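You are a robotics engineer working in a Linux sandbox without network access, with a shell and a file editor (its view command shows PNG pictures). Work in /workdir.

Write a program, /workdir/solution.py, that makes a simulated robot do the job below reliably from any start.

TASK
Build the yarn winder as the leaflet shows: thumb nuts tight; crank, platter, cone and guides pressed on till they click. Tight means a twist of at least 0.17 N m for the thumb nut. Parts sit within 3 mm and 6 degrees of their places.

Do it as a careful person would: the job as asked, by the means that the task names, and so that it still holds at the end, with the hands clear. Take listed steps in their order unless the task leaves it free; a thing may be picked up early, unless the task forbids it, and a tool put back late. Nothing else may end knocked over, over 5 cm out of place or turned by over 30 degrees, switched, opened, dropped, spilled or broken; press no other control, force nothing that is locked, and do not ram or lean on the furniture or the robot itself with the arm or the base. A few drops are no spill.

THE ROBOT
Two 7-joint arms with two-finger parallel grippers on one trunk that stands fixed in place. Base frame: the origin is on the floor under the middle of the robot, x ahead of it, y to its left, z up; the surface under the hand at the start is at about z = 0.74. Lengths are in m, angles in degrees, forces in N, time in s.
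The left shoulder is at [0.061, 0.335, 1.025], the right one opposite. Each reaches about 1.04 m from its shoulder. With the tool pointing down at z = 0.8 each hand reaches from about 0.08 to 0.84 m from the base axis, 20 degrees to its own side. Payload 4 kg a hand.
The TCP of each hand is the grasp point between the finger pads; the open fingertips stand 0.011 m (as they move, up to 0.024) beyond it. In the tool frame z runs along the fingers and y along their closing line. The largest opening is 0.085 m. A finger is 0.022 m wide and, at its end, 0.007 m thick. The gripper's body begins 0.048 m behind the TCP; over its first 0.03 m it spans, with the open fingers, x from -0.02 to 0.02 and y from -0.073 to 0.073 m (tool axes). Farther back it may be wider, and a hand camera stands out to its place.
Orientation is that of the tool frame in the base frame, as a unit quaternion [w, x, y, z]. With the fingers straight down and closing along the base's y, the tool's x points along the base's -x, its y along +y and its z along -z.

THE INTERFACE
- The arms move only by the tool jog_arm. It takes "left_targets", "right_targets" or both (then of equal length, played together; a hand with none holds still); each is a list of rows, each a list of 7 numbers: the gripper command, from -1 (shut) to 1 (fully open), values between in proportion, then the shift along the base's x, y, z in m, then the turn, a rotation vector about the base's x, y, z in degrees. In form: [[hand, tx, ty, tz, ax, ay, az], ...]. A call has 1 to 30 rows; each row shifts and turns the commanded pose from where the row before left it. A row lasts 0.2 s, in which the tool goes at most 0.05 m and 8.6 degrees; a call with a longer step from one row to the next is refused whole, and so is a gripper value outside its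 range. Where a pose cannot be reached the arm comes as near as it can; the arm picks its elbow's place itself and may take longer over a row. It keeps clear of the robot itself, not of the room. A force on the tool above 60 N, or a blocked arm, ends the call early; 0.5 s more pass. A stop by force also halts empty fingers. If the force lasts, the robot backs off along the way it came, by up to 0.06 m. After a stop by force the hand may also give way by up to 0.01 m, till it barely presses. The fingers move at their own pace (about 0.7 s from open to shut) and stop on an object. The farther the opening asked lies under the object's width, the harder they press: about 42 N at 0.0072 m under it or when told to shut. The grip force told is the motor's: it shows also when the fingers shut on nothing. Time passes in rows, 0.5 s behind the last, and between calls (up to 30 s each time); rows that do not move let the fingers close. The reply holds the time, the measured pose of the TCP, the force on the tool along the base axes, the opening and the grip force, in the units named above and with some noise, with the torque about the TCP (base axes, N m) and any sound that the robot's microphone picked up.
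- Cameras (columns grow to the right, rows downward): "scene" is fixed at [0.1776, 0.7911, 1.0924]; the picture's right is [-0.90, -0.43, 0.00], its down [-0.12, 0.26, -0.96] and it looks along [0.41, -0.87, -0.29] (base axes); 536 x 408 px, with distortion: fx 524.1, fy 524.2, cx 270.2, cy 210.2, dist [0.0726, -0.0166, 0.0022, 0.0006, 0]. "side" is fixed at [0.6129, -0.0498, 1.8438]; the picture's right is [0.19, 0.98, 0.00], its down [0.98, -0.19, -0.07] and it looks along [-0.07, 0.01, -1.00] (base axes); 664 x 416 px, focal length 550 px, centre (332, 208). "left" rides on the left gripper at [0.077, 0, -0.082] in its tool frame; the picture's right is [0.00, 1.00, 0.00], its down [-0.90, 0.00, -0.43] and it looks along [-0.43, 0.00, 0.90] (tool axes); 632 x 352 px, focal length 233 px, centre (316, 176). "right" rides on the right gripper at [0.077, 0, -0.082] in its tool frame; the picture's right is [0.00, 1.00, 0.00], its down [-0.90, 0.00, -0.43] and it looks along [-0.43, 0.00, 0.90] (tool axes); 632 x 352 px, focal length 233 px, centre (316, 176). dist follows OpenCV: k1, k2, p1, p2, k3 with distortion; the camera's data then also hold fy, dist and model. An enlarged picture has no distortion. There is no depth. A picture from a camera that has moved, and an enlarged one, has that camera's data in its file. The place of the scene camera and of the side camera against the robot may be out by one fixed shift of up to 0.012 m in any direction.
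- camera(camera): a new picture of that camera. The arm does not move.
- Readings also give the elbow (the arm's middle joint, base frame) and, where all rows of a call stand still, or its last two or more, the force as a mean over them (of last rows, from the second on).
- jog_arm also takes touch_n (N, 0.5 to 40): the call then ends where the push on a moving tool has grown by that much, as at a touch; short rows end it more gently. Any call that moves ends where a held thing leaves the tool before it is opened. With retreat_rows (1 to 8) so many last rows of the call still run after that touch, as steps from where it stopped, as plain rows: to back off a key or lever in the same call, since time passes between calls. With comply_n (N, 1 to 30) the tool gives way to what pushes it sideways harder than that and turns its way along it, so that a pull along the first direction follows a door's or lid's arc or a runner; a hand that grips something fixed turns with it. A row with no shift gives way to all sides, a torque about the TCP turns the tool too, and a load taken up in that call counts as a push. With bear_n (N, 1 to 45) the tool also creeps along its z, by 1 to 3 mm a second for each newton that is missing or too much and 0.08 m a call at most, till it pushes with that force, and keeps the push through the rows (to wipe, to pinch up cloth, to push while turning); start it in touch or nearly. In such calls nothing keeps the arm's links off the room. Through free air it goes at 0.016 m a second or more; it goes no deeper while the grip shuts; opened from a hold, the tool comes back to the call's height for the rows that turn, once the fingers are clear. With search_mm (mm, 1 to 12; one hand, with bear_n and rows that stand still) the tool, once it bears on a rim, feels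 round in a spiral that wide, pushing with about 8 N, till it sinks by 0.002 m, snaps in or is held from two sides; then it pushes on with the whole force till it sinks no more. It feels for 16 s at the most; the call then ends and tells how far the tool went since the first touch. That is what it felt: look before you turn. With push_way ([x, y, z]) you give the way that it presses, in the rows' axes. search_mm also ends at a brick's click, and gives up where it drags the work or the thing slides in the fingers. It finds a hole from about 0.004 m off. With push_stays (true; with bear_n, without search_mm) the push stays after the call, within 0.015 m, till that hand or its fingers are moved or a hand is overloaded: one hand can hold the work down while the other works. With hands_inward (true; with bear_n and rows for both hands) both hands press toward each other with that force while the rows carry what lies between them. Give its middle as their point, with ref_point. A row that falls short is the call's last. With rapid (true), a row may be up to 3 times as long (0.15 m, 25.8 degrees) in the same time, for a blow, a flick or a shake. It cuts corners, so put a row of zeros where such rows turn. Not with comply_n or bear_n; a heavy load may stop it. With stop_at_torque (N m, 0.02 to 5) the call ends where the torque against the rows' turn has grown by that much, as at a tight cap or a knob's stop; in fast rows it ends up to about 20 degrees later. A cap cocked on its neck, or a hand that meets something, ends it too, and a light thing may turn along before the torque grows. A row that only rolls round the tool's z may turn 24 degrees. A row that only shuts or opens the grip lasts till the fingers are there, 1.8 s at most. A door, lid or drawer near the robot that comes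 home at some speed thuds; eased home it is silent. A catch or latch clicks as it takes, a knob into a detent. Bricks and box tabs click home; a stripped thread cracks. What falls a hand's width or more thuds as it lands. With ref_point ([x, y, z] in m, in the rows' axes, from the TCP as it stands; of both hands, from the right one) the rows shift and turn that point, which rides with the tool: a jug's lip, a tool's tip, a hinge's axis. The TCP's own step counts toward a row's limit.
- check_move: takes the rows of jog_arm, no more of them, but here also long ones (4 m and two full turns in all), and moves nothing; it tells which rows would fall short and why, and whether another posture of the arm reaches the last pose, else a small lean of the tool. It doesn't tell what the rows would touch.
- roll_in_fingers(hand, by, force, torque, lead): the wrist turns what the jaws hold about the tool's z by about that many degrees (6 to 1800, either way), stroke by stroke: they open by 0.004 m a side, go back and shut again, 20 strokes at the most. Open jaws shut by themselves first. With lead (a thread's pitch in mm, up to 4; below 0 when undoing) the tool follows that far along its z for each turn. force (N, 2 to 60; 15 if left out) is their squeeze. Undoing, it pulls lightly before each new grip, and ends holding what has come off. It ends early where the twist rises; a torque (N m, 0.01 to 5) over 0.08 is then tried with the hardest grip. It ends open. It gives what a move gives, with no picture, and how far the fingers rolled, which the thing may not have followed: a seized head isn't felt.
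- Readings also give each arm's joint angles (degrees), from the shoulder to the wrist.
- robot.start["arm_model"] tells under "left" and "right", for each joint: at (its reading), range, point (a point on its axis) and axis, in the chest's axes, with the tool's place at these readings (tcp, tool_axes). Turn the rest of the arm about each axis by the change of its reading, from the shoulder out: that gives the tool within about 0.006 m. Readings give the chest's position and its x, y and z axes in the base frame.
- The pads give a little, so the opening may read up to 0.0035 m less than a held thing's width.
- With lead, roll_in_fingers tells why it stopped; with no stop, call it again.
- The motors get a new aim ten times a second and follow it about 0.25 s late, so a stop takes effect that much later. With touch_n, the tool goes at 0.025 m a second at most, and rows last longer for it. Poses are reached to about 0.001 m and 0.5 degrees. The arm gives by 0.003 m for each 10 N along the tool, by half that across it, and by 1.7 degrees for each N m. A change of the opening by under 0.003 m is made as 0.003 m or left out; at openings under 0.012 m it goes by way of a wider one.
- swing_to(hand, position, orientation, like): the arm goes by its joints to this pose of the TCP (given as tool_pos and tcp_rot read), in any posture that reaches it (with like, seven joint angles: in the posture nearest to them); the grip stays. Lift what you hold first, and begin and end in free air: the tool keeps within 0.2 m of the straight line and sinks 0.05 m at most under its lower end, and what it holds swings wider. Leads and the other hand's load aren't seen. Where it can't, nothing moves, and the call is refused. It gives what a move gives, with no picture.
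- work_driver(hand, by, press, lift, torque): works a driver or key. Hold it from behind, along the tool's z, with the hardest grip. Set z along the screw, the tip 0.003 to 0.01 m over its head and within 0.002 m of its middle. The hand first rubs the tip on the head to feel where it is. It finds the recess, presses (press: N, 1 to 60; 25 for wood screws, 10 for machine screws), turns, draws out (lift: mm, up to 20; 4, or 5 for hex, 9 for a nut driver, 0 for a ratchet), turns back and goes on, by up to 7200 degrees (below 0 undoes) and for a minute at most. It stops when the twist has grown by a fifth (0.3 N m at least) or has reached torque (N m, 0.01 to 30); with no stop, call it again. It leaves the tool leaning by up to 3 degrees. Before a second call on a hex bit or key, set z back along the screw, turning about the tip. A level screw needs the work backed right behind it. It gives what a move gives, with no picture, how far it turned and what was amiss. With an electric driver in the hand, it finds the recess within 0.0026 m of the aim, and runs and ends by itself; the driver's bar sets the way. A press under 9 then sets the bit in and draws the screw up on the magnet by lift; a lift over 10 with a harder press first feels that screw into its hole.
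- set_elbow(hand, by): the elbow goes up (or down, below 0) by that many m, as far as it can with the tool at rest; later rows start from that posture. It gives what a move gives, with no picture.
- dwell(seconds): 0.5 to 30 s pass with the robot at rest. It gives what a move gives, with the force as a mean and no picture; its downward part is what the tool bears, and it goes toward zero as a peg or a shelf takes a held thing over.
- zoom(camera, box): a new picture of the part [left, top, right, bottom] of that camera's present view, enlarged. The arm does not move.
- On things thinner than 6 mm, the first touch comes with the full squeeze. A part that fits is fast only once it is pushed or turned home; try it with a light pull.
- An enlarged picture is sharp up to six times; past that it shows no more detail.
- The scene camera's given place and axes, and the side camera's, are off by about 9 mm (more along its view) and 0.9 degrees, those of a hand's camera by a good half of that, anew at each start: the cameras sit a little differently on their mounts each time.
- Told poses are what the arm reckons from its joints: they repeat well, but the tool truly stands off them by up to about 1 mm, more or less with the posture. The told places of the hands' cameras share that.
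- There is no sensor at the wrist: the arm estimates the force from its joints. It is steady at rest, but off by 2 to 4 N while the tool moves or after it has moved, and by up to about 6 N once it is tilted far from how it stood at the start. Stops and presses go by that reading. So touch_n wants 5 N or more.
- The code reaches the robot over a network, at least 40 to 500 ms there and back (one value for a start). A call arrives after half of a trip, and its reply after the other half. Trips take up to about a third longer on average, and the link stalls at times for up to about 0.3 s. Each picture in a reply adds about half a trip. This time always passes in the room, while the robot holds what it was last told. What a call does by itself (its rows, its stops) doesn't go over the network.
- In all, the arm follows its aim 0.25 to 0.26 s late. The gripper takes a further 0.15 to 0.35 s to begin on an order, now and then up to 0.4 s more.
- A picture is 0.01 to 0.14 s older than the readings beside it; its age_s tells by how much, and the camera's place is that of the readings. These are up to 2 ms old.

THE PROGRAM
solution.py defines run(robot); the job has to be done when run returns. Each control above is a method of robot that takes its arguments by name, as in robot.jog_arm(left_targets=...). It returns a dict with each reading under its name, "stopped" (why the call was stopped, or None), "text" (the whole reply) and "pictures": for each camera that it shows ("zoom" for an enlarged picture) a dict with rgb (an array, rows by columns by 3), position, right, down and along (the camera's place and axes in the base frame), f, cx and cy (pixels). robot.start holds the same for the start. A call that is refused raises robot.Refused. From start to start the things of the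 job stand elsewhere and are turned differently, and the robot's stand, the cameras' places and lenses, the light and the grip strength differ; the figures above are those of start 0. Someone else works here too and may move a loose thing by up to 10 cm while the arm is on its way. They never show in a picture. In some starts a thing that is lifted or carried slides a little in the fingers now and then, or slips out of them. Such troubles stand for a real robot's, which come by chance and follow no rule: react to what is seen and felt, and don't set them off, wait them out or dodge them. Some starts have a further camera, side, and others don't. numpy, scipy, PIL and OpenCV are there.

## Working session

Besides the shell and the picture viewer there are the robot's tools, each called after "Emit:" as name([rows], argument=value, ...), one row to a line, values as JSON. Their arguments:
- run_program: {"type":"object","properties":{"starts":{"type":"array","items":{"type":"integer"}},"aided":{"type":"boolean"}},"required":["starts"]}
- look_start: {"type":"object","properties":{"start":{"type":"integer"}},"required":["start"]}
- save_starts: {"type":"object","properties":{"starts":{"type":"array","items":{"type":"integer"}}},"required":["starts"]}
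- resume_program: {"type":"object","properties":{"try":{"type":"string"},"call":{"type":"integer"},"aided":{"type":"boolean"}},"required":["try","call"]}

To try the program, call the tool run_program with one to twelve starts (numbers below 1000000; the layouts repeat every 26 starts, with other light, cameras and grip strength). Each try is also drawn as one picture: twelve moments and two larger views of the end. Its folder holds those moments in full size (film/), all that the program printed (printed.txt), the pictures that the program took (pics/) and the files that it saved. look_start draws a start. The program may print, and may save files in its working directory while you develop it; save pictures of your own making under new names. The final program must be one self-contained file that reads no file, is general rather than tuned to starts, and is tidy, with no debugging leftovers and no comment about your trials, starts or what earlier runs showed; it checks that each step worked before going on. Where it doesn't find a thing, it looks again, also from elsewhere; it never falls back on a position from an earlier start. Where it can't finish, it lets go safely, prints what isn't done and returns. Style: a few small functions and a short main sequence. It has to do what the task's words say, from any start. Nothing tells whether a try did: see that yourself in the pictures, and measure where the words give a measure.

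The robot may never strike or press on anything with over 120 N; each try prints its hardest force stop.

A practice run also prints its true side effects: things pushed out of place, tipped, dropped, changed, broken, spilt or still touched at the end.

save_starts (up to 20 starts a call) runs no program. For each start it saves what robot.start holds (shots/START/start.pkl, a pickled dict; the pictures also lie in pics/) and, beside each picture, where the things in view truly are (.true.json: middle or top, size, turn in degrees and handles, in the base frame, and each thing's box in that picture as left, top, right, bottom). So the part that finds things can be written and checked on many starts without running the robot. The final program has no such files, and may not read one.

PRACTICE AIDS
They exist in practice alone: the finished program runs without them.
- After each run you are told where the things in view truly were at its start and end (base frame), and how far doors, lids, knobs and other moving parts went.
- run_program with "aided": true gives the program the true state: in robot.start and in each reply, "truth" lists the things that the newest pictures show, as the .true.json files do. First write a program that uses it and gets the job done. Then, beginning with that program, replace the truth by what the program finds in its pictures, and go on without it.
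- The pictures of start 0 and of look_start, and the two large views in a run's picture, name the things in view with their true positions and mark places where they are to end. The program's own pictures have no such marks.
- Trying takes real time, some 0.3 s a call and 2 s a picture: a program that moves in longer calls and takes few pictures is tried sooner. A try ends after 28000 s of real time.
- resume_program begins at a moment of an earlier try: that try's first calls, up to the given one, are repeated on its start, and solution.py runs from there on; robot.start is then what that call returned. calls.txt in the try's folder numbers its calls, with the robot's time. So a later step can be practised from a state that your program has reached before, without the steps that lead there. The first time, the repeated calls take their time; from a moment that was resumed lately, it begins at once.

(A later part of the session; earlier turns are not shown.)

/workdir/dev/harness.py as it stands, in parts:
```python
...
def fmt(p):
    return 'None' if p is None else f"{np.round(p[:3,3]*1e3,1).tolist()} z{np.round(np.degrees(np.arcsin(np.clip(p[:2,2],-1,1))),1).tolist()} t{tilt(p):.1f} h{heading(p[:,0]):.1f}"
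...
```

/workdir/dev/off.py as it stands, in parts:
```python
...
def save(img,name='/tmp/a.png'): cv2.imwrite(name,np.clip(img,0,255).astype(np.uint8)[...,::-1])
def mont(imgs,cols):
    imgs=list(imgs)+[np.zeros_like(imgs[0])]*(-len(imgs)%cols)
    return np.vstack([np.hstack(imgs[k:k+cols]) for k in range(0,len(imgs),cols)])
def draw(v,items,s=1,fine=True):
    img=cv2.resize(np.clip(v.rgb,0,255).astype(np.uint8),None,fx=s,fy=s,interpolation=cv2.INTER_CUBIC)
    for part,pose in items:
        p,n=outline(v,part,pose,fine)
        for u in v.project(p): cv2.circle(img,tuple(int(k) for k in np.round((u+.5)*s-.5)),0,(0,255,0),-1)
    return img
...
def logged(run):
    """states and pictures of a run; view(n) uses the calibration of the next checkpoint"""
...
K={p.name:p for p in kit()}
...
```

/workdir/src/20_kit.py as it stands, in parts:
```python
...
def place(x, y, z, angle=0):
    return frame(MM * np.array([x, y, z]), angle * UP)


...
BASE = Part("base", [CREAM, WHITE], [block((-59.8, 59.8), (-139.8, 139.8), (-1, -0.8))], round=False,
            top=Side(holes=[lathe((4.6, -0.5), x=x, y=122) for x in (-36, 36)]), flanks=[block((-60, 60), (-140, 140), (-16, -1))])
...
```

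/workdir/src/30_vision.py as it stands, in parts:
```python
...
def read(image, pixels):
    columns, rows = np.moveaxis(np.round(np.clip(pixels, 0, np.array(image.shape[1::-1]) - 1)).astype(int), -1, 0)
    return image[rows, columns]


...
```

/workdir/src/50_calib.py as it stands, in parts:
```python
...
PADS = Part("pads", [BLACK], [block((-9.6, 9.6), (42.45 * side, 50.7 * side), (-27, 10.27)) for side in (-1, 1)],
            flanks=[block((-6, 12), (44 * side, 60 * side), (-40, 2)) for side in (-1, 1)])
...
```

```bash
cd /workdir; grep -n -B30 -A25 'SETBACK' runs/030_start2/log.txt | cut -c1-210
```

```text
580-411 1233s jog_arm r rows=2 g-1.00 [0.0, 0.0, 0.0] [0.0, 0.0, 0.0] -> [91.9, -373.7, 96.7] t20.2 h-121.7 F [-0.3, 0.3, 2.2] T [0.01, 0.08, 0.1] o16.0 g40  
581-412 1236s jog_arm r rows=7 g-1.00 [1.0, -0.7, 50.3] [0.1, -0.1, 0.1] -> [92.6, -373.6, 147.5] t20.2 h-121.7 F [-1.0, 1.2, 1.9] T [-0.11, -0.21, -0.03] o16.0 g39  
582-413 zoom r
583-   # gauge [-34.1, 0.2, 105.2] z[20.0, -0.1] t160.0 h-90.0
584-   # follow near yarn guide [95.5, -375.8, 35.7] z[0.3, -0.0] t0.3 h58.3 0.96
585-414 1238s jog_arm r rows=5 g-1.00 [0.7, 0.1, 138.0] [0.0, 0.0, 0.0] -> [92.6, -374.0, 284.8] t20.0 h-121.7 F [-0.1, 0.4, 0.0] T [-0.03, -0.07, 0.08] o16.0 g38  
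586-415 1241s swing_to r  -> [-38.9, 119.1, 284.5] t20.6 h-45.1 F [1.9, -0.3, 1.2] T [0.17, 0.12, 0.34] o16.0 g39  
587-416 1243s jog_arm r rows=8 g-1.00 [0.0, 0.0, -140.0] [-0.0, -0.0, 0.0] -> [-38.7, 118.8, 144.2] t20.8 h-45.2 F [0.5, 0.8, 2.4] T [-0.25, 0.03, 0.37] o16.0 g39  
588-417 1245s jog_arm r rows=5 g-1.00 [0.0, 0.0, -25.0] [0.0, 0.0, 0.0] -> [-38.5, 119.4, 119.6] t20.8 h-45.2 F [-0.4, 0.7, 1.5] T [-0.02, -0.09, 0.23] o16.0 g39  
589-418 zoom r
590-   # gauge [-35.2, -0.7, 106.1] z[20.4, 0.4] t159.6 h-89.9
591-   # follow near yarn guide [-34.9, 122.2, 7.8] z[-0.5, -0.2] t0.5 h134.9 0.85
592-419 camera r
593-   # base [1.0, 0.1, -0.1] z[-0.0, -0.0] t0.0 h0.1 0.82
594-420 1247s jog_arm r rows=3 g-1.00 [1.1, 0.3, -3.9] [-0.0, 0.1, 0.0] -> [-38.3, 119.2, 116.0] t20.8 h-45.2 F [-0.9, 0.0, 1.9] T [-0.04, -0.15, 0.23] o16.0 g39  
595-421 1249s jog_arm r touch_n=8 rows=13 g-1.00 [0.0, 0.0, -19.0] [0.0, 0.0, 0.0] -> [-38.4, 119.7, 111.7] t20.9 h-45.2 F [-1.5, -0.7, 1.8] T [-0.03, -0.09, 0.2] o16.0 g38 stopped in row 8 (right hand): TOUCH 
596-   # short 11.8
597-422 1250s jog_arm r rows=2 g-1.00 [0.0, 0.0, 4.2] [0.0, 0.0, 0.0] -> [-38.8, 119.1, 116.5] t20.1 h-45.3 F [0.1, -0.7, 0.7] T [0.16, -0.05, 0.11] o16.0 g39  
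598-423 1252s jog_arm r rows=2 g-1.00 [0.6, 0.7, 0.0] [-0.2, 0.5, 0.2] -> [-38.1, 120.4, 116.2] t19.7 h-44.9 F [0.7, -0.8, 0.5] T [0.26, -0.11, 0.31] o16.0 g39  
599-424 1255s jog_arm r touch_n=8 rows=13 g-1.00 [0.0, 0.0, -19.0] [0.0, 0.0, 0.0] -> [-37.8, 120.5, 101.0] t20.0 h-44.9 F [0.4, -0.4, 5.9] T [-0.09, -0.08, 0.22] o16.0 g39  
600-   # short 1.1
601-425 1261s jog_arm r touch_n=20 rows=25 g-1.00 [-0.0, 0.1, -24.9] [-0.0, 0.3, 0.2] -> [-33.0, 125.3, 98.5] t21.4 h-44.9 F [1.3, 0.4, 1.6] T [-0.11, -0.22, 0.2] o16.0 g39 stopped in row 25 (right hand): TOUCH
602-426 1267s jog_arm r touch_n=32 rows=28 g-1.00 [-4.8, -4.8, -26.5] [-1.0, 1.0, 0.0] -> [-33.2, 125.4, 98.1] t22.2 h-44.9 F [3.0, 1.7, 24.4] T [-0.14, 0.18, 0.13] o16.0 g39  
603-427 1271s jog_arm r touch_n=40 rows=15 g-1.00 [0.0, 0.0, -29.0] [0.0, 0.0, 0.0] -> [-31.2, 126.7, 81.7] t23.0 h-45.1 F [1.7, 0.6, 3.4] T [-0.15, 0.29, 0.54] o15.5 g39 stops so far: 1 | stopped in row 15 (ri
604-428 1273s jog_arm r rows=2 g-0.32 [0.0, 0.0, 0.0] [0.0, 0.0, 0.0] -> [-31.0, 127.0, 81.5] t23.0 h-45.1 F [1.2, -0.2, 2.6] T [-0.14, 0.13, 0.24] o28.8 g0 stops so far: 1 ['stops so far']
605-429 1274s jog_arm r rows=4 g-0.32 [-13.7, -13.4, 45.8] [0.0, 0.0, 0.0] -> [-44.2, 113.4, 126.5] t23.0 h-45.1 F [-0.1, 0.2, 2.0] T [-0.11, -0.09, 0.18] o28.8 g0 stops so far: 1 ['stops so far']
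606-430 1276s jog_arm r rows=2 g1.00 [0.0, 0.0, 0.0] [0.0, 0.0, 0.0] -> [-44.3, 113.6, 126.8] t23.0 h-45.1 F [-0.2, 0.1, 2.6] T [-0.12, -0.08, 0.17] o85.3 g0 stops so far: 1 ['stops so far']
607-   # confirm [-25.0, 133.2, -29.9] z[-1.8, -2.0] t2.7 h134.9
608-431 zoom r
609-   # follow near yarn guide [-29.1, 131.7, -27.8] z[0.5, -1.1] t1.2 h135.0 0.64
610:   # SETBACK the near yarn guide is not on its seat
611-432 1278s jog_arm r rows=3 g1.00 [-7.7, -7.9, 26.9] [0.0, 0.0, 0.0] -> [-52.3, 105.9, 154.6] t23.0 h-45.1 F [1.5, 0.2, 0.7] T [0.14, 0.17, 0.05] o85.3 g0 stops so far: 1 ['stops so far']
612-433 1279s jog_arm r rows=2 g1.00 [0.0, 0.0, 0.0] [0.0, 0.0, 0.0] -> [-51.9, 106.0, 154.3] t23.0 h-45.1 F [1.6, 0.1, 0.7] T [0.13, 0.17, 0.07] o85.3 g0 stops so far: 1 ['stops so far']
613-== checkpoint setback near yarn guide 1 433
614-434 1280s jog_arm r rows=1 g1.00 [0.8, 0.6, 19.9] [0.0, 0.0, 0.0] -> [-51.4, 105.8, 173.7] t23.0 h-45.1 F [0.4, -0.3, 1.6] T [-0.09, -0.04, 0.35] o85.3 g0 stops so far: 1 ['stops so far']
615-435 1283s swing_to r  -> [7.3, -344.4, 261.6] t11.6 h-68.2 F [0.7, 0.6, 1.9] T [0.06, 0.08, 0.03] o85.3 g0 stops so far: 1 ['stops so far']
616-436 1286s swing_to r  -> [-231.0, -600.3, 309.2] t0.2 h-90.1 F [1.0, -1.3, 1.7] T [0.31, -0.03, -0.05] o85.3 g0 stops so far: 1 ['stops so far']
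617-437 1288s swing_to l  -> [-65.7, 144.3, 179.9] t12.1 h-149.4 F [-0.1, 0.9, 0.2] T [-0.11, -0.02, -0.07] o85.3 g0 stops so far: 1 ['stops so far']
618-438 1289s dwell l seconds=0.5 -> [-66.2, 143.4, 180.7] t12.1 h-149.4 F [-0.4, 0.8, -0.3] T [-0.14, -0.08, -0.1] o85.3 g0 stops so far: 1 ['stops so far']
619-439 zoom l
620-440 1296s swing_to l  -> [-67.7, 130.1, 180.3] t11.9 h-50.9 F [0.1, -0.2, 0.0] T [0.07, -0.08, -0.04] o85.3 g0 stops so far: 1 ['stops so far']
621-441 1297s dwell l seconds=0.5 -> [-67.7, 130.2, 180.4] t11.9 h-50.9 F [0.1, -0.2, -0.1] T [0.08, -0.06, -0.04] o85.3 g0 stops so far: 1 ['stops so far']
622-442 zoom l
623-   # scan 5301 5
624-   # scan 5301 5
625-   # search near yarn guide [-36.5, 121.8, -13.4] z[4.9, 5.3] t7.2 h-44.2 any 0.65
626-   # plan near yarn guide direct left 16 [-0.0, -0.0, 107.2] z[0.0, 0.0] t180.0 h-90.0 0.0
627-443 1326s swing_to l  -> [-22.7, 136.3, 144.7] t7.0 h-74.1 F [-2.3, -0.4, 0.5] T [0.05, -0.41, -0.04] o85.3 g0 stops so far: 1 ['stops so far']
628-444 1327s jog_arm l rows=1 g1.00 [0.0, 0.0, 0.0] [0.0, 0.0, 0.0] -> [-22.7, 136.2, 145.0] t6.9 h-74.1 F [-2.3, -0.4, 0.6] T [0.06, -0.41, -0.05] o85.3 g0 stops so far: 1 ['stops so far']
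629-   # confirm [-36.5, 121.8, -11.5] z[4.9, 5.3] t7.2 h105.9
630-445 zoom l
631-   # follow near yarn guide [-36.6, 121.8, -10.9] z[5.6, 5.4] t7.8 h106.0 0.95
632-446 1329s jog_arm l rows=2 g-0.32 [0.0, 0.0, 0.0] [0.0, 0.0, 0.0] -> [-23.2, 136.8, 144.4] t7.3 h-74.0 F [-0.9, -0.2, -0.4] T [0.04, -0.28, -0.03] o28.4 g0 stops so far: 1 ['stops so far']
633-447 1330s jog_arm l rows=2 g-0.32 [-0.1, -1.7, -19.4] [-0.1, 0.7, -0.0] -> [-23.6, 134.0, 125.1] t7.7 h-74.1 F [-1.0, 0.9, 0.2] T [-0.15, -0.22, -0.04] o28.4 g0 stops so far: 1 ['stops so far']
634-448 1333s jog_arm l touch_n=8 rows=11 g-0.32 [-2.9, -2.8, -29.7] [0.0, 0.0, 0.0] -> [-26.3, 131.1, 95.5] t7.6 h-74.1 F [-1.1, 0.3, 1.0] T [-0.03, -0.34, 0.06] o28.4 g0 stops so far: 1 ['stops so far']
635-449 1335s jog_arm l rows=2 g-1.00 [0.0, 0.0, 0.0] [0.0, 0.0, 0.0] -> [-26.3, 131.2, 95.6] t7.6 h-74.1 F [-1.0, 0.2, 1.2] T [-0.05, -0.34, 0.07] o16.0 g39 stops so far: 1 ['stops so far']
```

```bash
cd /workdir; sed -n 599,604p runs/030_start2/log.txt | cut -c1-600; sed -n 635,680p runs/030_start2/log.txt | cut -c1-220
```

```text
424 1255s jog_arm r touch_n=8 rows=13 g-1.00 [0.0, 0.0, -19.0] [0.0, 0.0, 0.0] -> [-37.8, 120.5, 101.0] t20.0 h-44.9 F [0.4, -0.4, 5.9] T [-0.09, -0.08, 0.22] o16.0 g39  
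   # short 1.1
425 1261s jog_arm r touch_n=20 rows=25 g-1.00 [-0.0, 0.1, -24.9] [-0.0, 0.3, 0.2] -> [-33.0, 125.3, 98.5] t21.4 h-44.9 F [1.3, 0.4, 1.6] T [-0.11, -0.22, 0.2] o16.0 g39 stopped in row 25 (right hand): TOUCH 
426 1267s jog_arm r touch_n=32 rows=28 g-1.00 [-4.8, -4.8, -26.5] [-1.0, 1.0, 0.0] -> [-33.2, 125.4, 98.1] t22.2 h-44.9 F [3.0, 1.7, 24.4] T [-0.14, 0.18, 0.13] o16.0 g39  
427 1271s jog_arm r touch_n=40 rows=15 g-1.00 [0.0, 0.0, -29.0] [0.0, 0.0, 0.0] -> [-31.2, 126.7, 81.7] t23.0 h-45.1 F [1.7, 0.6, 3.4] T [-0.15, 0.29, 0.54] o15.5 g39 stops so far: 1 | stopped in row 15 (right hand): the arm was blocked; the commanded pose is now the measured one ['stops so far']
428 1273s jog_arm r rows=2 g-0.32 [0.0, 0.0, 0.0] [0.0, 0.0, 0.0] -> [-31.0, 127.0, 81.5] t23.0 h-45.1 F [1.2, -0.2, 2.6] T [-0.14, 0.13, 0.24] o28.8 g0 stops so far: 1 ['stops so far']
449 1335s jog_arm l rows=2 g-1.00 [0.0, 0.0, 0.0] [0.0, 0.0, 0.0] -> [-26.3, 131.2, 95.6] t7.6 h-74.1 F [-1.0, 0.2, 1.2] T [-0.05, -0.34, 0.07] o16.0 g39 stops so far: 1 ['stops so far']
450 1337s jog_arm l rows=7 g-1.00 [-0.1, -0.7, 50.2] [0.1, -0.1, -0.0] -> [-26.8, 131.0, 146.0] t7.6 h-74.1 F [-0.5, -0.4, -1.2] T [-0.04, -0.2, -0.21] o16.0 g38 stops so far: 1 ['stops so far']
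451 zoom l
   # gauge [0.1, -0.4, 107.3] z[0.1, -0.1] t179.8 h-90.0
   # follow near yarn guide [-36.6, 121.3, 38.3] z[5.2, 5.2] t7.4 h106.1 0.95
452 1339s swing_to l  -> [-35.8, 121.6, 141.4] t0.3 h-105.2 F [1.2, 1.2, -0.7] T [-0.1, 0.1, -0.03] o16.0 g38 stops so far: 1 ['stops so far']
453 1341s jog_arm l rows=5 g-1.00 [-0.0, 0.0, -25.0] [0.0, 0.0, 0.0] -> [-35.9, 121.9, 116.1] t0.0 h-105.1 F [-0.7, -0.8, 1.0] T [0.05, -0.22, -0.03] o16.0 g39 stops so far: 1 ['stops so far']
454 zoom l
   # gauge [0.2, -0.1, 108.4] z[-0.2, -0.0] t179.8 h-90.1
   # follow near yarn guide [-35.2, 121.9, 7.2] z[-0.5, 0.0] t0.5 h74.9 0.79
455 camera l
   # base [0.2, -0.0, 0.0] z[0.0, -0.0] t0.0 h-0.1 0.69
456 1343s jog_arm l rows=3 g-1.00 [0.8, 0.1, -3.7] [-0.1, 0.2, 0.0] -> [-36.0, 121.8, 111.9] t0.5 h-105.0 F [-0.5, 0.0, -0.7] T [0.08, -0.19, 0.05] o16.0 g38 stops so far: 1 ['stops so far']
457 1347s jog_arm l touch_n=8 rows=13 g-1.00 [0.0, 0.0, -19.0] [0.0, 0.0, 0.0] -> [-35.9, 121.7, 97.5] t0.5 h-105.0 F [-0.2, -0.2, 1.5] T [0.16, -0.04, -0.1] o16.0 g38 stops so far: 1 | stopped in row 13 (left hand): TOU
   # short 0.93
458 1350s jog_arm l touch_n=20 rows=30 g-1.00 [0.0, 0.0, -29.0] [0.0, 0.0, 0.0] -> [-33.9, 121.2, 97.1] t0.3 h-105.0 F [-0.2, -1.0, 1.2] T [0.08, -0.32, -0.01] o16.0 g39 stops so far: 1 | stopped in row 15 (left hand): T
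459 1357s jog_arm l touch_n=32 rows=29 g-1.00 [-2.0, 0.5, -28.6] [0.1, 0.7, 0.0] -> [-34.6, 121.6, 83.7] t0.3 h-105.0 F [-1.6, 2.1, 27.8] T [0.0, -0.17, -0.05] o15.5 g39 heard: snap | stops so far: 1 ['heard', 'stops so 
460 1359s jog_arm l rows=2 g-0.32 [0.0, 0.0, 0.0] [0.0, 0.0, 0.0] -> [-35.1, 121.7, 83.7] t0.3 h-105.0 F [-1.2, 0.6, 1.0] T [-0.02, -0.28, 0.0] o28.8 g0 stops so far: 1 ['stops so far']
461 1361s jog_arm l rows=5 g-0.32 [0.6, 0.1, 65.2] [-0.3, -0.7, 0.0] -> [-38.2, 122.2, 132.4] t0.4 h-105.0 F [-0.4, -0.6, -1.9] T [0.14, -0.2, -0.17] o28.8 g0 stops so far: 1 ['stops so far']
462 1363s jog_arm l rows=2 g1.00 [0.0, 0.0, 0.0] [0.0, 0.0, 0.0] -> [-38.3, 122.2, 132.5] t0.5 h-105.0 F [-0.3, -0.7, -1.7] T [0.14, -0.19, -0.19] o85.3 g0 stops so far: 1 ['stops so far']
   # confirm [-34.0, 121.4, -24.9] z[-0.6, 0.1] t0.6 h75.0
463 zoom l
   # follow near yarn guide [-35.5, 121.9, -13.1] z[-0.6, 0.1] t0.6 h79.9 0.79
== checkpoint placed near yarn guide 463
464 1364s jog_arm l rows=3 g1.00 [-2.8, 0.5, 28.8] [-0.2, 0.6, -0.0] -> [-41.1, 123.1, 161.9] t0.7 h-105.0 F [0.0, -0.6, -0.8] T [0.05, -0.1, -0.15] o85.3 g0 stops so far: 1 ['stops so far']
465 1366s jog_arm l rows=2 g1.00 [0.0, 0.0, 0.0] [0.0, 0.0, 0.0] -> [-41.1, 123.0, 161.3] t0.8 h-105.0 F [0.0, -0.6, -0.8] T [0.06, -0.11, -0.15] o85.3 g0 stops so far: 1 ['stops so far']
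466 1368s swing_to l  -> [-229.6, 380.2, 309.5] t0.3 h-90.1 F [1.1, -0.7, -1.0] T [0.19, 0.07, -0.12] o85.3 g0 stops so far: 1 ['stops so far']
== checkpoint end 466
```

```bash
cd /workdir; sed -n 191,230p runs/030_start22/log.txt | cut -c1-220;  sed -n 324,352p runs/030_start22/log.txt | cut -c1-220
```

```text
128 294s swing_to r  -> [98.0, -17.3, 153.2] t12.1 h-114.1 F [1.2, -0.4, -1.9] T [-0.05, 0.3, 0.18] o84.9 g0  
129 295s dwell r seconds=0.5 -> [98.0, -17.4, 153.4] t12.1 h-114.1 F [1.0, -0.4, -1.9] T [-0.04, 0.28, 0.19] o84.9 g0  
130 zoom r
131 302s swing_to r  -> [102.4, -29.6, 152.6] t12.2 h-15.8 F [1.7, 1.1, -1.2] T [-0.31, 0.23, -0.05] o84.9 g0  
132 303s dwell r seconds=0.5 -> [102.3, -29.5, 152.4] t12.2 h-15.9 F [1.6, 1.0, -1.3] T [-0.31, 0.23, -0.04] o84.9 g0  
133 zoom r
   # search gear plate [134.7, -7.4, -3.7] z[0.0, -0.0] t0.0 h-0.0 hint 1.06
   # plan gear plate direct left 40 [0.0, 8.6, 19.2] z[-0.0, -40.0] t140.0 h90.0 1.04
134 310s swing_to r  -> [-5.9, -357.5, 271.9] t6.4 h-52.2 F [3.1, 0.3, -0.8] T [-0.09, 0.54, -0.01] o84.9 g0  
135 313s swing_to r  -> [-276.8, -500.3, 309.3] t0.2 h-89.8 F [0.8, 1.3, -0.1] T [-0.28, 0.22, 0.19] o84.9 g0  
136 318s swing_to l  -> [22.5, 322.9, 226.0] t19.0 h-44.3 F [-0.4, -0.1, -0.2] T [-0.13, -0.23, 0.15] o84.9 g0  
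137 321s swing_to l  -> [134.1, 33.2, 53.8] t39.8 h-0.2 F [1.7, 0.9, 0.6] T [-0.16, 0.07, -0.06] o84.9 g0  
138 322s jog_arm l rows=1 g1.00 [0.0, 0.0, 0.0] [0.0, 0.0, 0.0] -> [134.1, 33.2, 53.7] t39.8 h-0.2 F [2.0, 0.2, 0.2] T [-0.11, 0.1, -0.01] o84.9 g0  
   # confirm [134.7, -7.4, -3.7] z[0.0, -0.0] t0.0 h-0.0
139 zoom l
   # follow gear plate [135.0, -11.1, -5.1] z[0.0, 0.0] t0.0 h-0.1 0.94
140 324s jog_arm l rows=2 g0.25 [0.0, 0.0, 0.0] [0.0, 0.0, 0.0] -> [134.1, 33.2, 53.7] t39.8 h-0.2 F [2.0, 0.2, 0.2] T [-0.12, 0.11, -0.02] o52.9 g0  
141 326s jog_arm l rows=2 g0.25 [0.2, -16.5, -16.7] [-0.0, 0.0, -0.1] -> [134.7, 16.7, 37.3] t39.8 h-0.2 F [1.0, 1.4, 0.1] T [-0.31, 0.04, -0.05] o52.9 g0  
142 328s jog_arm l touch_n=8 rows=10 g0.25 [-0.1, -19.3, -23.0] [0.0, 0.0, 0.0] -> [134.5, -2.2, 14.5] t39.9 h-0.3 F [0.9, 1.4, -0.1] T [-0.44, 0.08, 0.06] o52.9 g0  
143 330s jog_arm l rows=2 g-1.00 [0.0, 0.0, 0.0] [0.0, 0.0, 0.0] -> [134.5, -1.9, 14.4] t39.8 h-0.2 F [1.2, 1.4, -0.2] T [-0.5, 0.16, 0.06] o40.0 g42  
144 332s jog_arm l rows=7 g-1.00 [-0.5, 0.6, 50.3] [0.2, -0.0, -0.1] -> [134.0, -1.3, 64.5] t39.8 h-0.2 F [-0.4, 1.7, -2.4] T [-0.5, -0.12, 0.0] o40.0 g41  
145 zoom l
   # gauge [5.4, 0.5, 20.9] z[-39.8, 0.0] t140.2 h89.9
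   # follow gear plate [134.2, -11.5, 45.5] z[0.1, 0.1] t0.1 h-0.3 0.94
146 335s swing_to l  -> [82.1, -14.9, 90.8] t40.6 h-0.6 F [1.9, 0.7, -1.0] T [-0.28, 0.17, -0.17] o40.0 g42  
147 337s swing_to l  -> [-0.1, -7.7, 104.3] t39.7 h-0.1 F [0.8, 0.6, -1.6] T [-0.32, 0.05, -0.02] o40.0 g42  
148 339s jog_arm l rows=5 g-1.00 [-0.0, -0.0, -25.0] [0.0, -0.0, -0.0] -> [-0.4, -7.7, 79.1] t39.8 h-0.1 F [-1.0, 0.7, -0.8] T [-0.2, -0.08, 0.2] o40.0 g41  
149 zoom l
   # gauge [4.3, 0.0, 21.2] z[-39.7, 0.1] t140.3 h90.0
   # follow gear plate [-0.3, -18.7, 60.0] z[0.1, 0.1] t0.1 h-0.2 0.96
150 camera l
   # base [-0.5, 0.0, 0.2] z[0.0, -0.0] t0.0 h-0.0 0.06
151 341s jog_arm l rows=3 g-1.00 [-0.0, 0.8, -3.9] [0.0, -0.1, 0.0] -> [-0.9, -6.8, 74.6] t39.8 h-0.1 F [0.6, 1.9, 0.4] T [-0.27, 0.09, 0.09] o40.0 g42  
152 343s jog_arm l touch_n=8 rows=25 g-1.00 [0.0, 0.0, -37.0] [0.0, 0.0, 0.0] -> [-0.5, -6.8, 70.5] t39.9 h-0.2 F [1.7, 1.9, -0.5] T [-0.36, 0.17, -0.07] o40.0 g42 stopped in row 10 (left hand): TOUCH 
   # short 29.37
153 344s jog_arm l rows=2 g-1.00 [0.0, 0.0, 4.6] [0.0, 0.0, 0.0] -> [-0.9, -6.7, 74.1] t39.8 h0.4 F [0.6, 1.2, -2.0] T [-0.31, -0.05, -0.11] o40.0 g41  
154 346s jog_arm l rows=2 g-1.00 [0.3, 1.1, 0.0] [0.3, 0.1, 0.4] -> [-0.3, -5.6, 74.8] t39.4 h0.4 F [0.5, 0.2, -1.4] T [-0.25, -0.06, -0.04] o40.0 g41  
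155 348s jog_arm l touch_n=8 rows=25 g-1.00 [0.0, 0.0, -37.0] [0.0, 0.0, 0.0] -> [0.1, -5.6, 70.5] t39.6 h0.4 F [1.1, 1.0, 1.3] T [-0.28, 0.11, 0.01] o40.0 g42 stopped in row 8 (left hand): TOUCH 
   # short 29.37
156 349s jog_arm l rows=2 g-1.00 [0.0, 0.0, 4.6] [0.0, 0.0, 0.0] -> [-0.5, -5.0, 74.6] t39.3 h0.4 F [1.6, 1.6, -1.4] T [-0.34, 0.21, -0.23] o40.0 g42  
227 467s jog_arm l touch_n=8 rows=25 g-1.00 [0.0, 0.0, -37.0] [0.0, 0.0, 0.0] -> [1.2, -2.0, 70.0] t39.7 h0.5 F [0.2, 0.1, 1.2] T [-0.04, -0.16, 0.04] o40.0 g42 stopped in row 8 (left hand): TOUCH 
   # short 28.87
228 468s jog_arm l rows=2 g-1.00 [0.0, 0.0, 5.1] [0.0, 0.0, 0.0] -> [0.3, -2.0, 74.5] t39.2 h0.5 F [1.5, 1.9, -3.0] T [-0.54, 0.08, -0.04] o40.0 g42  
229 470s jog_arm l rows=5 g-1.00 [-0.3, -9.6, 0.0] [0.0, 0.2, -0.4] -> [0.6, -11.4, 75.1] t39.3 h-0.1 F [0.9, 2.0, -1.6] T [-0.4, 0.23, -0.02] o40.0 g42  
230 475s jog_arm l touch_n=8 rows=25 g-1.00 [0.0, 0.0, -37.0] [0.0, 0.0, 0.0] -> [0.7, -11.9, 40.8] t39.5 h0.0 F [0.0, 2.5, 5.5] T [-0.02, 0.09, 0.09] o40.0 g42  
   # short -0.33
231 477s jog_arm l rows=2 g0.25 [0.0, 0.0, 0.0] [0.0, 0.0, 0.0] -> [0.7, -11.9, 40.8] t39.5 h0.0 F [0.6, 2.0, 2.7] T [0.07, 0.03, 0.1] o53.1 g0  
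232 479s jog_arm l rows=4 g0.25 [-0.3, 31.5, 41.2] [0.2, 0.1, -0.1] -> [-0.0, 20.7, 78.5] t39.1 h0.1 F [1.5, 0.4, 0.4] T [-0.24, 0.16, -0.1] o53.1 g0  
233 480s jog_arm l rows=2 g1.00 [0.0, 0.0, 0.0] [0.0, 0.0, 0.0] -> [-0.0, 20.3, 78.5] t39.1 h0.0 F [1.6, 0.6, 0.7] T [-0.21, 0.16, -0.1] o85.1 g0  
   # confirm [0.7, -22.8, 21.6] z[0.1, -0.2] t0.2 h-0.1
234 zoom l
   # follow gear plate [0.9, -22.7, 21.4] z[0.1, -0.2] t0.2 h-0.2 0.92
   # SETBACK the gear plate is not on its seat
235 482s jog_arm l rows=3 g1.00 [-0.5, 19.3, 22.4] [0.4, 0.3, -0.0] -> [-0.8, 39.2, 101.6] t38.7 h0.2 F [0.4, -0.2, 0.6] T [0.03, -0.15, -0.06] o85.1 g0  
236 483s jog_arm l rows=2 g1.00 [0.0, 0.0, 0.0] [0.0, 0.0, 0.0] -> [-0.8, 39.1, 101.2] t38.7 h0.2 F [0.5, -0.1, 0.6] T [0.03, -0.15, -0.07] o85.1 g0  
== checkpoint setback gear plate 1 236
237 487s swing_to l  -> [-81.6, 291.4, 220.3] t21.6 h-47.4 F [3.7, 0.4, 0.3] T [-0.05, 0.39, -0.18] o85.1 g0  
238 490s swing_to l  -> [-278.8, 479.9, 309.1] t0.3 h-89.8 F [1.1, 1.2, -0.8] T [-0.22, 0.08, -0.08] o85.1 g0  
239 493s swing_to r  -> [-88.9, -333.8, 260.4] t6.0 h-100.3 F [0.8, 0.5, -0.3] T [-0.12, 0.3, 0.05] o84.9 g0  
240 496s swing_to r  -> [-35.7, -34.3, 179.1] t11.9 h-110.5 F [-0.1, 0.0, -0.4] T [-0.11, 0.0, -0.14] o84.9 g0  
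241 498s dwell r seconds=0.5 -> [-35.6, -34.5, 179.3] t11.9 h-110.5 F [0.0, -0.1, -0.5] T [-0.1, 0.01, -0.14] o84.9 g0  
242 zoom r
243 504s swing_to r  -> [-30.4, -47.1, 178.4] t12.0 h-11.9 F [1.5, 0.8, 0.1] T [-0.23, 0.3, -0.17] o84.9 g0  
244 505s dwell r seconds=0.5 -> [-30.4, -47.1, 178.5] t12.0 h-12.1 F [1.5, 0.6, 0.2] T [-0.21, 0.32, -0.16] o84.9 g0  
245 zoom r
   # scan 12001 5
   # search gear plate [0.7, -17.5, 21.3] z[-0.0, 0.0] t0.0 h-0.2 stands 0.94
== checkpoint placed gear plate 245
246 519s swing_to r  -> [-89.5, -340.3, 259.5] t5.8 h-50.8 F [0.9, -0.5, -0.5] T [-0.07, 0.37, 0.15] o84.9 g0  
```

```bash
cd /workdir; cat > /tmp/t.py <<'E'
exec(open('/workdir/dev/off.py').read())
S,P,view=logged('030_start22')
pl=K['gear plate']
ims=[]
for n,pose in((139,place(134.7,-7.4,-3.7)),(149,place(-0.3,-18.7,60)),(150,place(-0.3,-18.7,60)),(234,place(0.7,-17.5,21.5))):
    v=view(n);ims.append(draw(v,[(pl,pose),(BASE,np.eye(4)),(PADS,v.tool)],1))
    print(n,fmt(v.pose),fmt(v.tool),v.f,v.centre)
save(cv2.resize(mont(ims,2),None,fx=1.5,fy=1.5))
for k,s in S.items(): print(k,fmt(s['H'][0]['mount']),fmt(s['H'][0]['bench']))
E
python3 /tmp/t.py
```

```text
139 [133.0, 148.1, 64.0] z[-0.3, -65.3] t114.7 h-0.3 [134.1, 33.2, 53.9] z[-0.1, -39.9] t140.1 h89.8 239.0 [311.4 170.9]
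149 [-1.7, 107.3, 89.4] z[-0.1, -65.3] t114.7 h-0.2 [-0.3, -7.7, 79.1] z[0.0, -39.8] t140.2 h89.9 232.9 [315.5 175.5]
150 [-1.7, 107.3, 89.4] z[-0.1, -65.3] t114.7 h-0.2 [-0.3, -7.7, 79.1] z[0.0, -39.8] t140.2 h89.9 232.9 [315.5 175.5]
234 [-1.6, 135.1, 90.1] z[-0.1, -64.6] t115.4 h-0.0 [0.1, 20.3, 78.6] z[-0.1, -39.2] t140.8 h90.3 242.1 [311.3 168.6]
surveyed [-2.1, -4.1, -2.7] z[-0.1, -0.0] t0.1 h0.0 [637.8, 9.9, 765.8] z[0.0, 0.0] t0.0 h-0.2
placed idler gear [-2.1, -4.1, -2.7] z[-0.1, -0.0] t0.1 h0.0 [638.0, 9.7, 765.8] z[0.0, 0.0] t0.0 h-0.2
placed small gear [-2.1, -4.1, -2.7] z[-0.1, -0.0] t0.1 h0.0 [637.9, 9.6, 766.1] z[0.0, 0.0] t0.0 h-0.1
placed large gear [-2.1, -4.1, -2.7] z[-0.1, -0.0] t0.1 h0.0 [637.9, 9.6, 766.1] z[0.0, 0.0] t0.0 h-0.1
setback gear plate 1 [-2.1, -4.1, -2.7] z[-0.1, -0.0] t0.1 h0.0 [637.9, 9.6, 766.1] z[0.0, 0.0] t0.0 h-0.1
placed gear plate [-2.1, -4.1, -2.7] z[-0.1, -0.0] t0.1 h0.0 [637.9, 9.6, 766.1] z[0.0, 0.0] t0.0 h-0.1
placed left thumb nut [-2.1, -4.1, -2.7] z[-0.1, -0.0] t0.1 h0.0 [638.4, 9.6, 766.0] z[0.0, 0.0] t0.0 h-0.1
setback right thumb nut 1 [-2.1, -4.1, -2.7] z[-0.1, -0.0] t0.1 h0.0 [638.4, 9.6, 766.0] z[0.0, 0.0] t0.0 h-0.1
placed right thumb nut [-2.1, -4.1, -2.7] z[-0.1, -0.0] t0.1 h0.0 [638.4, 9.6, 766.0] z[0.0, 0.0] t0.0 h-0.1
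placed crank [-2.1, -4.1, -2.7] z[-0.1, -0.0] t0.1 h0.0 [638.4, 9.6, 766.0] z[0.0, 0.0] t0.0 h-0.1
placed platter [-2.1, -4.1, -2.7] z[-0.1, -0.0] t0.1 h0.0 [638.5, 10.1, 765.9] z[0.0, 0.0] t0.0 h-0.2
placed winding cone [-2.1, -4.1, -2.7] z[-0.1, -0.0] t0.1 h0.0 [638.5, 10.1, 765.9] z[0.0, 0.0] t0.0 h-0.2
placed far yarn guide [-2.1, -4.1, -2.7] z[-0.1, -0.0] t0.1 h0.0 [638.3, 10.0, 765.5] z[0.0, 0.0] t0.0 h-0.2
placed near yarn guide [-2.1, -4.1, -2.7] z[-0.1, -0.0] t0.1 h0.0 [638.3, 10.0, 765.5] z[0.0, 0.0] t0.0 h-0.2
end [-2.1, -4.1, -2.7] z[-0.1, -0.0] t0.1 h0.0 [638.3, 10.0, 765.5] z[0.0, 0.0] t0.0 h-0.2
```

View /tmp/a.png

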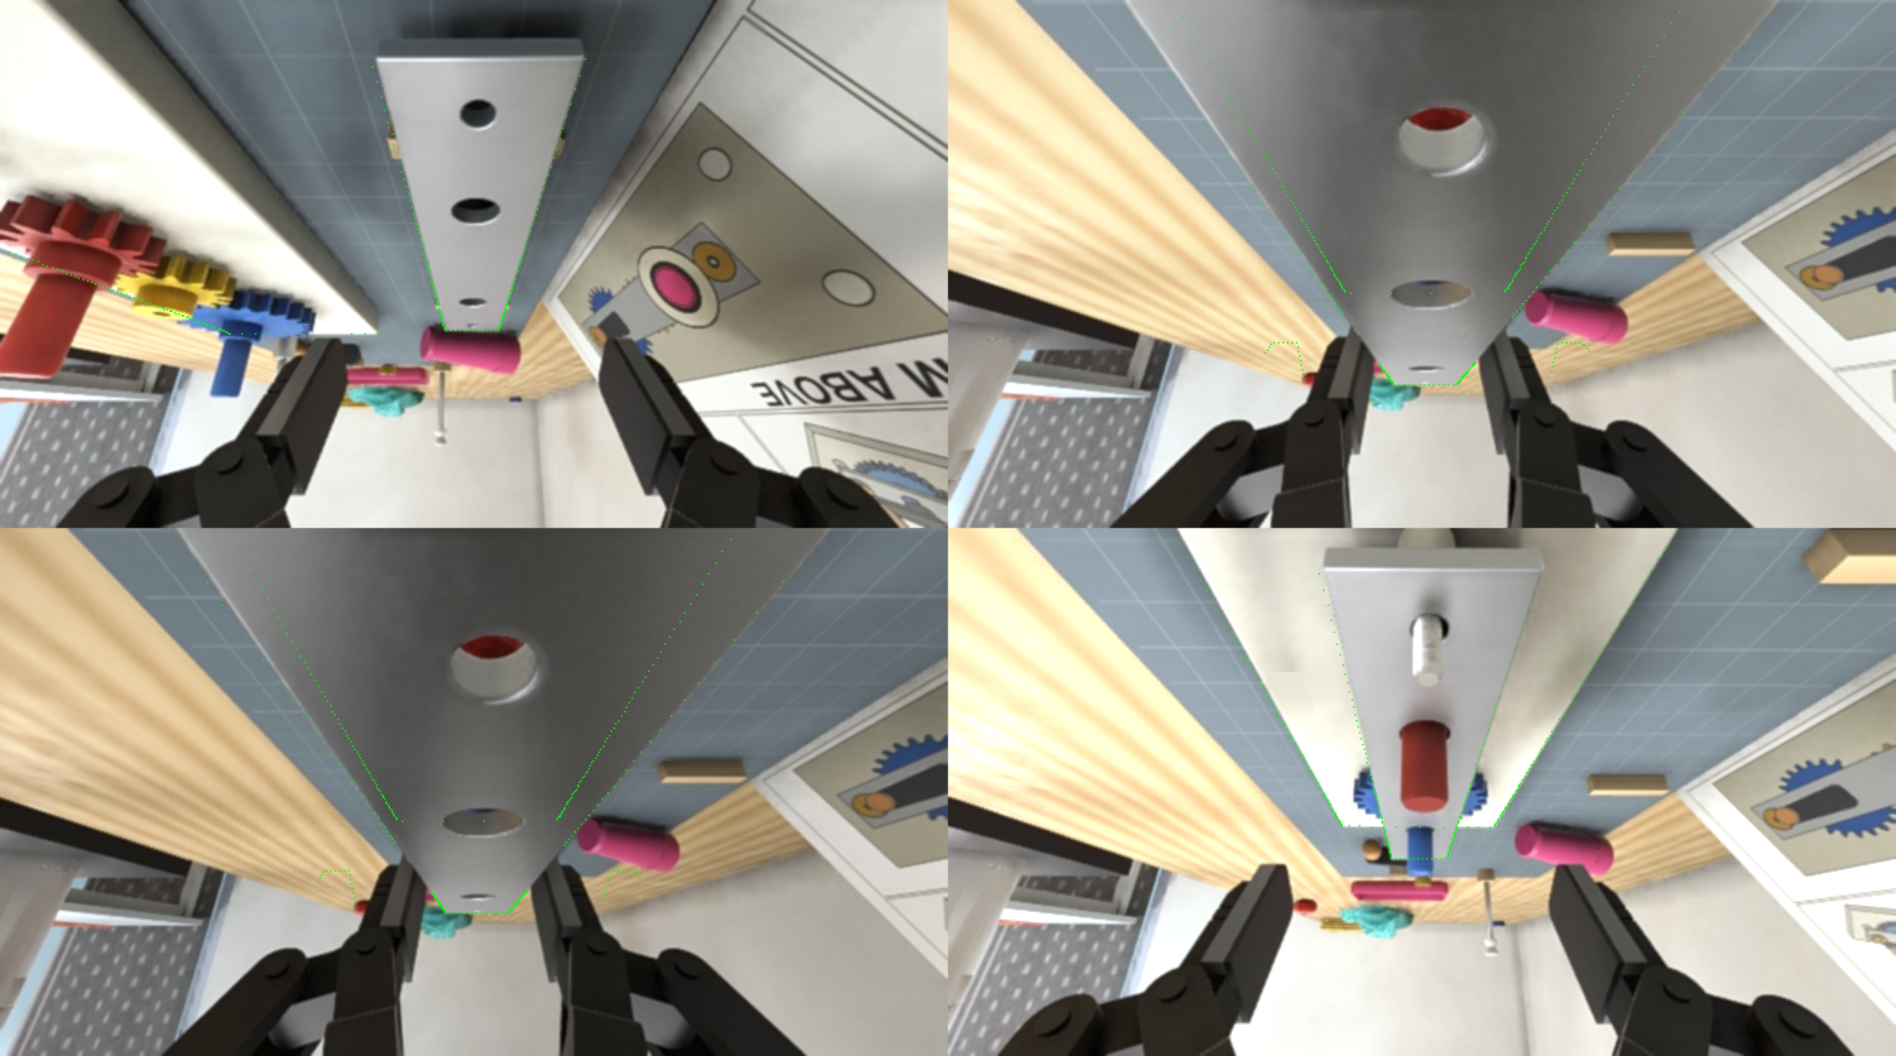

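```bash
cd /workdir; for f in runs/*/log.txt; do awk -v f=$f '/# plan gear plate/{p=$0;n=0;on=1} on&&/# short/{n++} on&&/checkpoint/{print f,n,p;on=0}' $f; done | cut -c1-150 | tail -45; cat dev/sub.py
```

```text
runs/015_start1/log.txt 1    # plan gear plate direct right 40 [-0.0, -3.1, 20.6] z[0.0, 10.0] t170.0 h90.0 0.04
runs/015_start10/log.txt 1    # plan gear plate direct left 40 [0.0, 3.1, 20.6] z[-0.0, -10.0] t170.0 h-90.0 0.04
runs/015_start5/log.txt 1    # plan gear plate direct left 40 [0.0, 6.2, 19.8] z[-0.0, -20.0] t160.0 h-90.0 0.16
runs/018_start0/log.txt 1    # plan gear plate direct right 40 [-0.0, -3.1, 20.6] z[0.0, 10.0] t170.0 h90.0 0.04
runs/018_start1/log.txt 1    # plan gear plate direct right 40 [-0.0, -3.1, 20.6] z[0.0, 10.0] t170.0 h90.0 0.04
runs/018_start4/log.txt 1    # plan gear plate direct right 40 [-0.0, -5.6, 20.4] z[0.0, 30.0] t150.0 h-90.0 0.76
runs/019_start16/log.txt 0    # plan gear plate direct left 40 [0.0, 5.6, 20.4] z[-0.0, -30.0] t150.0 h90.0 0.76
runs/019_start17/log.txt 0    # plan gear plate direct left 40 [0.0, 3.1, 20.6] z[-0.0, -10.0] t170.0 h-90.0 0.04
runs/019_start18/log.txt 0    # plan gear plate direct left 40 [0.0, 5.5, 21.8] z[-0.0, -40.0] t140.0 h90.0 1.44
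runs/019_start19/log.txt 0    # plan gear plate direct left 40 [0.0, 3.1, 20.6] z[-0.0, -10.0] t170.0 h-90.0 0.04
runs/019_start20/log.txt 0    # plan gear plate direct right 40 [-0.0, -3.1, 20.6] z[0.0, 10.0] t170.0 h90.0 0.04
runs/019_start21/log.txt 0    # plan gear plate direct left 40 [0.0, 5.6, 20.4] z[-0.0, -30.0] t150.0 h90.0 0.76
runs/019_start21/log.txt 1    # plan gear plate direct left 40 [-0.0, -24.7, 22.0] z[-0.0, -10.0] t170.0 h-90.0 1.44
runs/020_start13/log.txt 0    # plan gear plate direct right 40 [-0.0, -3.1, 20.6] z[0.0, 10.0] t170.0 h90.0 0.04
runs/020_start13/log.txt 1    # plan gear plate direct left 40 [0.0, 4.0, 23.9] z[0.0, 0.0] t180.0 h-90.0 1.4
runs/020_start14/log.txt 0    # plan gear plate direct left 40 [0.0, 6.2, 19.8] z[-0.0, -20.0] t160.0 h-90.0 0.16
runs/020_start14/log.txt 1    # plan gear plate direct left 40 [0.0, 7.2, 22.6] z[-0.0, -20.0] t160.0 h-90.0 1.49
runs/020_start22/log.txt 0    # plan gear plate direct left 40 [0.0, 5.5, 21.8] z[-0.0, -40.0] t140.0 h90.0 1.44
runs/020_start22/log.txt 1    # plan gear plate direct left 40 [-0.0, -0.0, 23.9] z[0.0, 0.0] t180.0 h-90.0 1.0
runs/020_start23/log.txt 0    # plan gear plate direct right 40 [-0.0, -3.1, 20.6] z[0.0, 10.0] t170.0 h90.0 0.04
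runs/020_start23/log.txt 1    # plan gear plate direct left 40 [-0.0, 20.0, 23.9] z[0.0, 0.0] t180.0 h-90.0 2.2
runs/020_start25/log.txt 0    # plan gear plate direct left 40 [0.0, 3.1, 20.6] z[-0.0, -10.0] t170.0 h-90.0 0.04
runs/020_start25/log.txt 4    # plan gear plate direct right 40 [0.0, -20.0, 23.9] z[-0.0, -0.0] t180.0 h90.0 1.6
runs/020_start3/log.txt 0    # plan gear plate direct left 40 [0.0, 3.1, 20.6] z[-0.0, -10.0] t170.0 h-90.0 0.04
runs/020_start3/log.txt 1    # plan gear plate direct left 40 [-0.0, -0.0, 23.9] z[0.0, 0.0] t180.0 h-90.0 1.0
runs/020_start6/log.txt 0    # plan gear plate direct left 40 [0.0, 6.2, 19.8] z[-0.0, -20.0] t160.0 h-90.0 0.16
runs/020_start6/log.txt 1    # plan gear plate direct left 40 [-0.0, -0.0, 23.9] z[0.0, 0.0] t180.0 h-90.0 1.0
runs/020_start7/log.txt 0    # plan gear plate direct left 40 [0.0, 8.6, 19.2] z[-0.0, -40.0] t140.0 h90.0 1.04
runs/020_start7/log.txt 1    # plan gear plate direct left 40 [0.0, 3.1, 20.6] z[-0.0, -10.0] t170.0 h-90.0 0.04
runs/023_start13/log.txt 1    # plan gear plate direct right 40 [-0.0, -3.1, 20.6] z[0.0, 10.0] t170.0 h90.0 0.04
runs/023_start22/log.txt 17    # plan gear plate direct left 40 [0.0, 5.5, 21.8] z[-0.0, -40.0] t140.0 h90.0 1.44
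runs/023_start25/log.txt 1    # plan gear plate direct left 40 [0.0, 3.1, 20.6] z[-0.0, -10.0] t170.0 h-90.0 0.04
runs/023_start3/log.txt 1    # plan gear plate direct left 40 [0.0, 3.1, 20.6] z[-0.0, -10.0] t170.0 h-90.0 0.04
runs/023_start6/log.txt 1    # plan gear plate direct right 40 [-0.0, -6.2, 19.8] z[0.0, 20.0] t160.0 h90.0 0.16
runs/023_start9/log.txt 1    # plan gear plate direct left 40 [0.0, 6.2, 19.8] z[-0.0, -20.0] t160.0 h-90.0 0.16
runs/030_start13/log.txt 1    # plan gear plate direct right 40 [-0.0, -3.1, 20.6] z[0.0, 10.0] t170.0 h90.0 0.04
runs/030_start2/log.txt 1    # plan gear plate direct left 40 [0.0, 3.1, 20.6] z[-0.0, -10.0] t170.0 h-90.0 0.04
runs/030_start22/log.txt 27    # plan gear plate direct left 40 [0.0, 8.6, 19.2] z[-0.0, -40.0] t140.0 h90.0 1.04
runs/030_start45/log.txt 1    # plan gear plate direct left 40 [0.0, 3.1, 20.6] z[-0.0, -10.0] t170.0 h-90.0 0.04
runs/030_start46/log.txt 1    # plan gear plate direct right 40 [-0.0, -3.1, 20.6] z[0.0, 10.0] t170.0 h90.0 0.04
runs/030_start47/log.txt 9    # plan gear plate direct left 40 [0.0, 5.6, 20.4] z[-0.0, -30.0] t150.0 h90.0 0.76
def sub(f,a,b):
    f='/workdir/src/'+f if '/' not in f else f
    s=open(f).read();assert s.count(a)==1,(f,a,s.count(a));open(f,'w').write(s.replace(a,b))
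```

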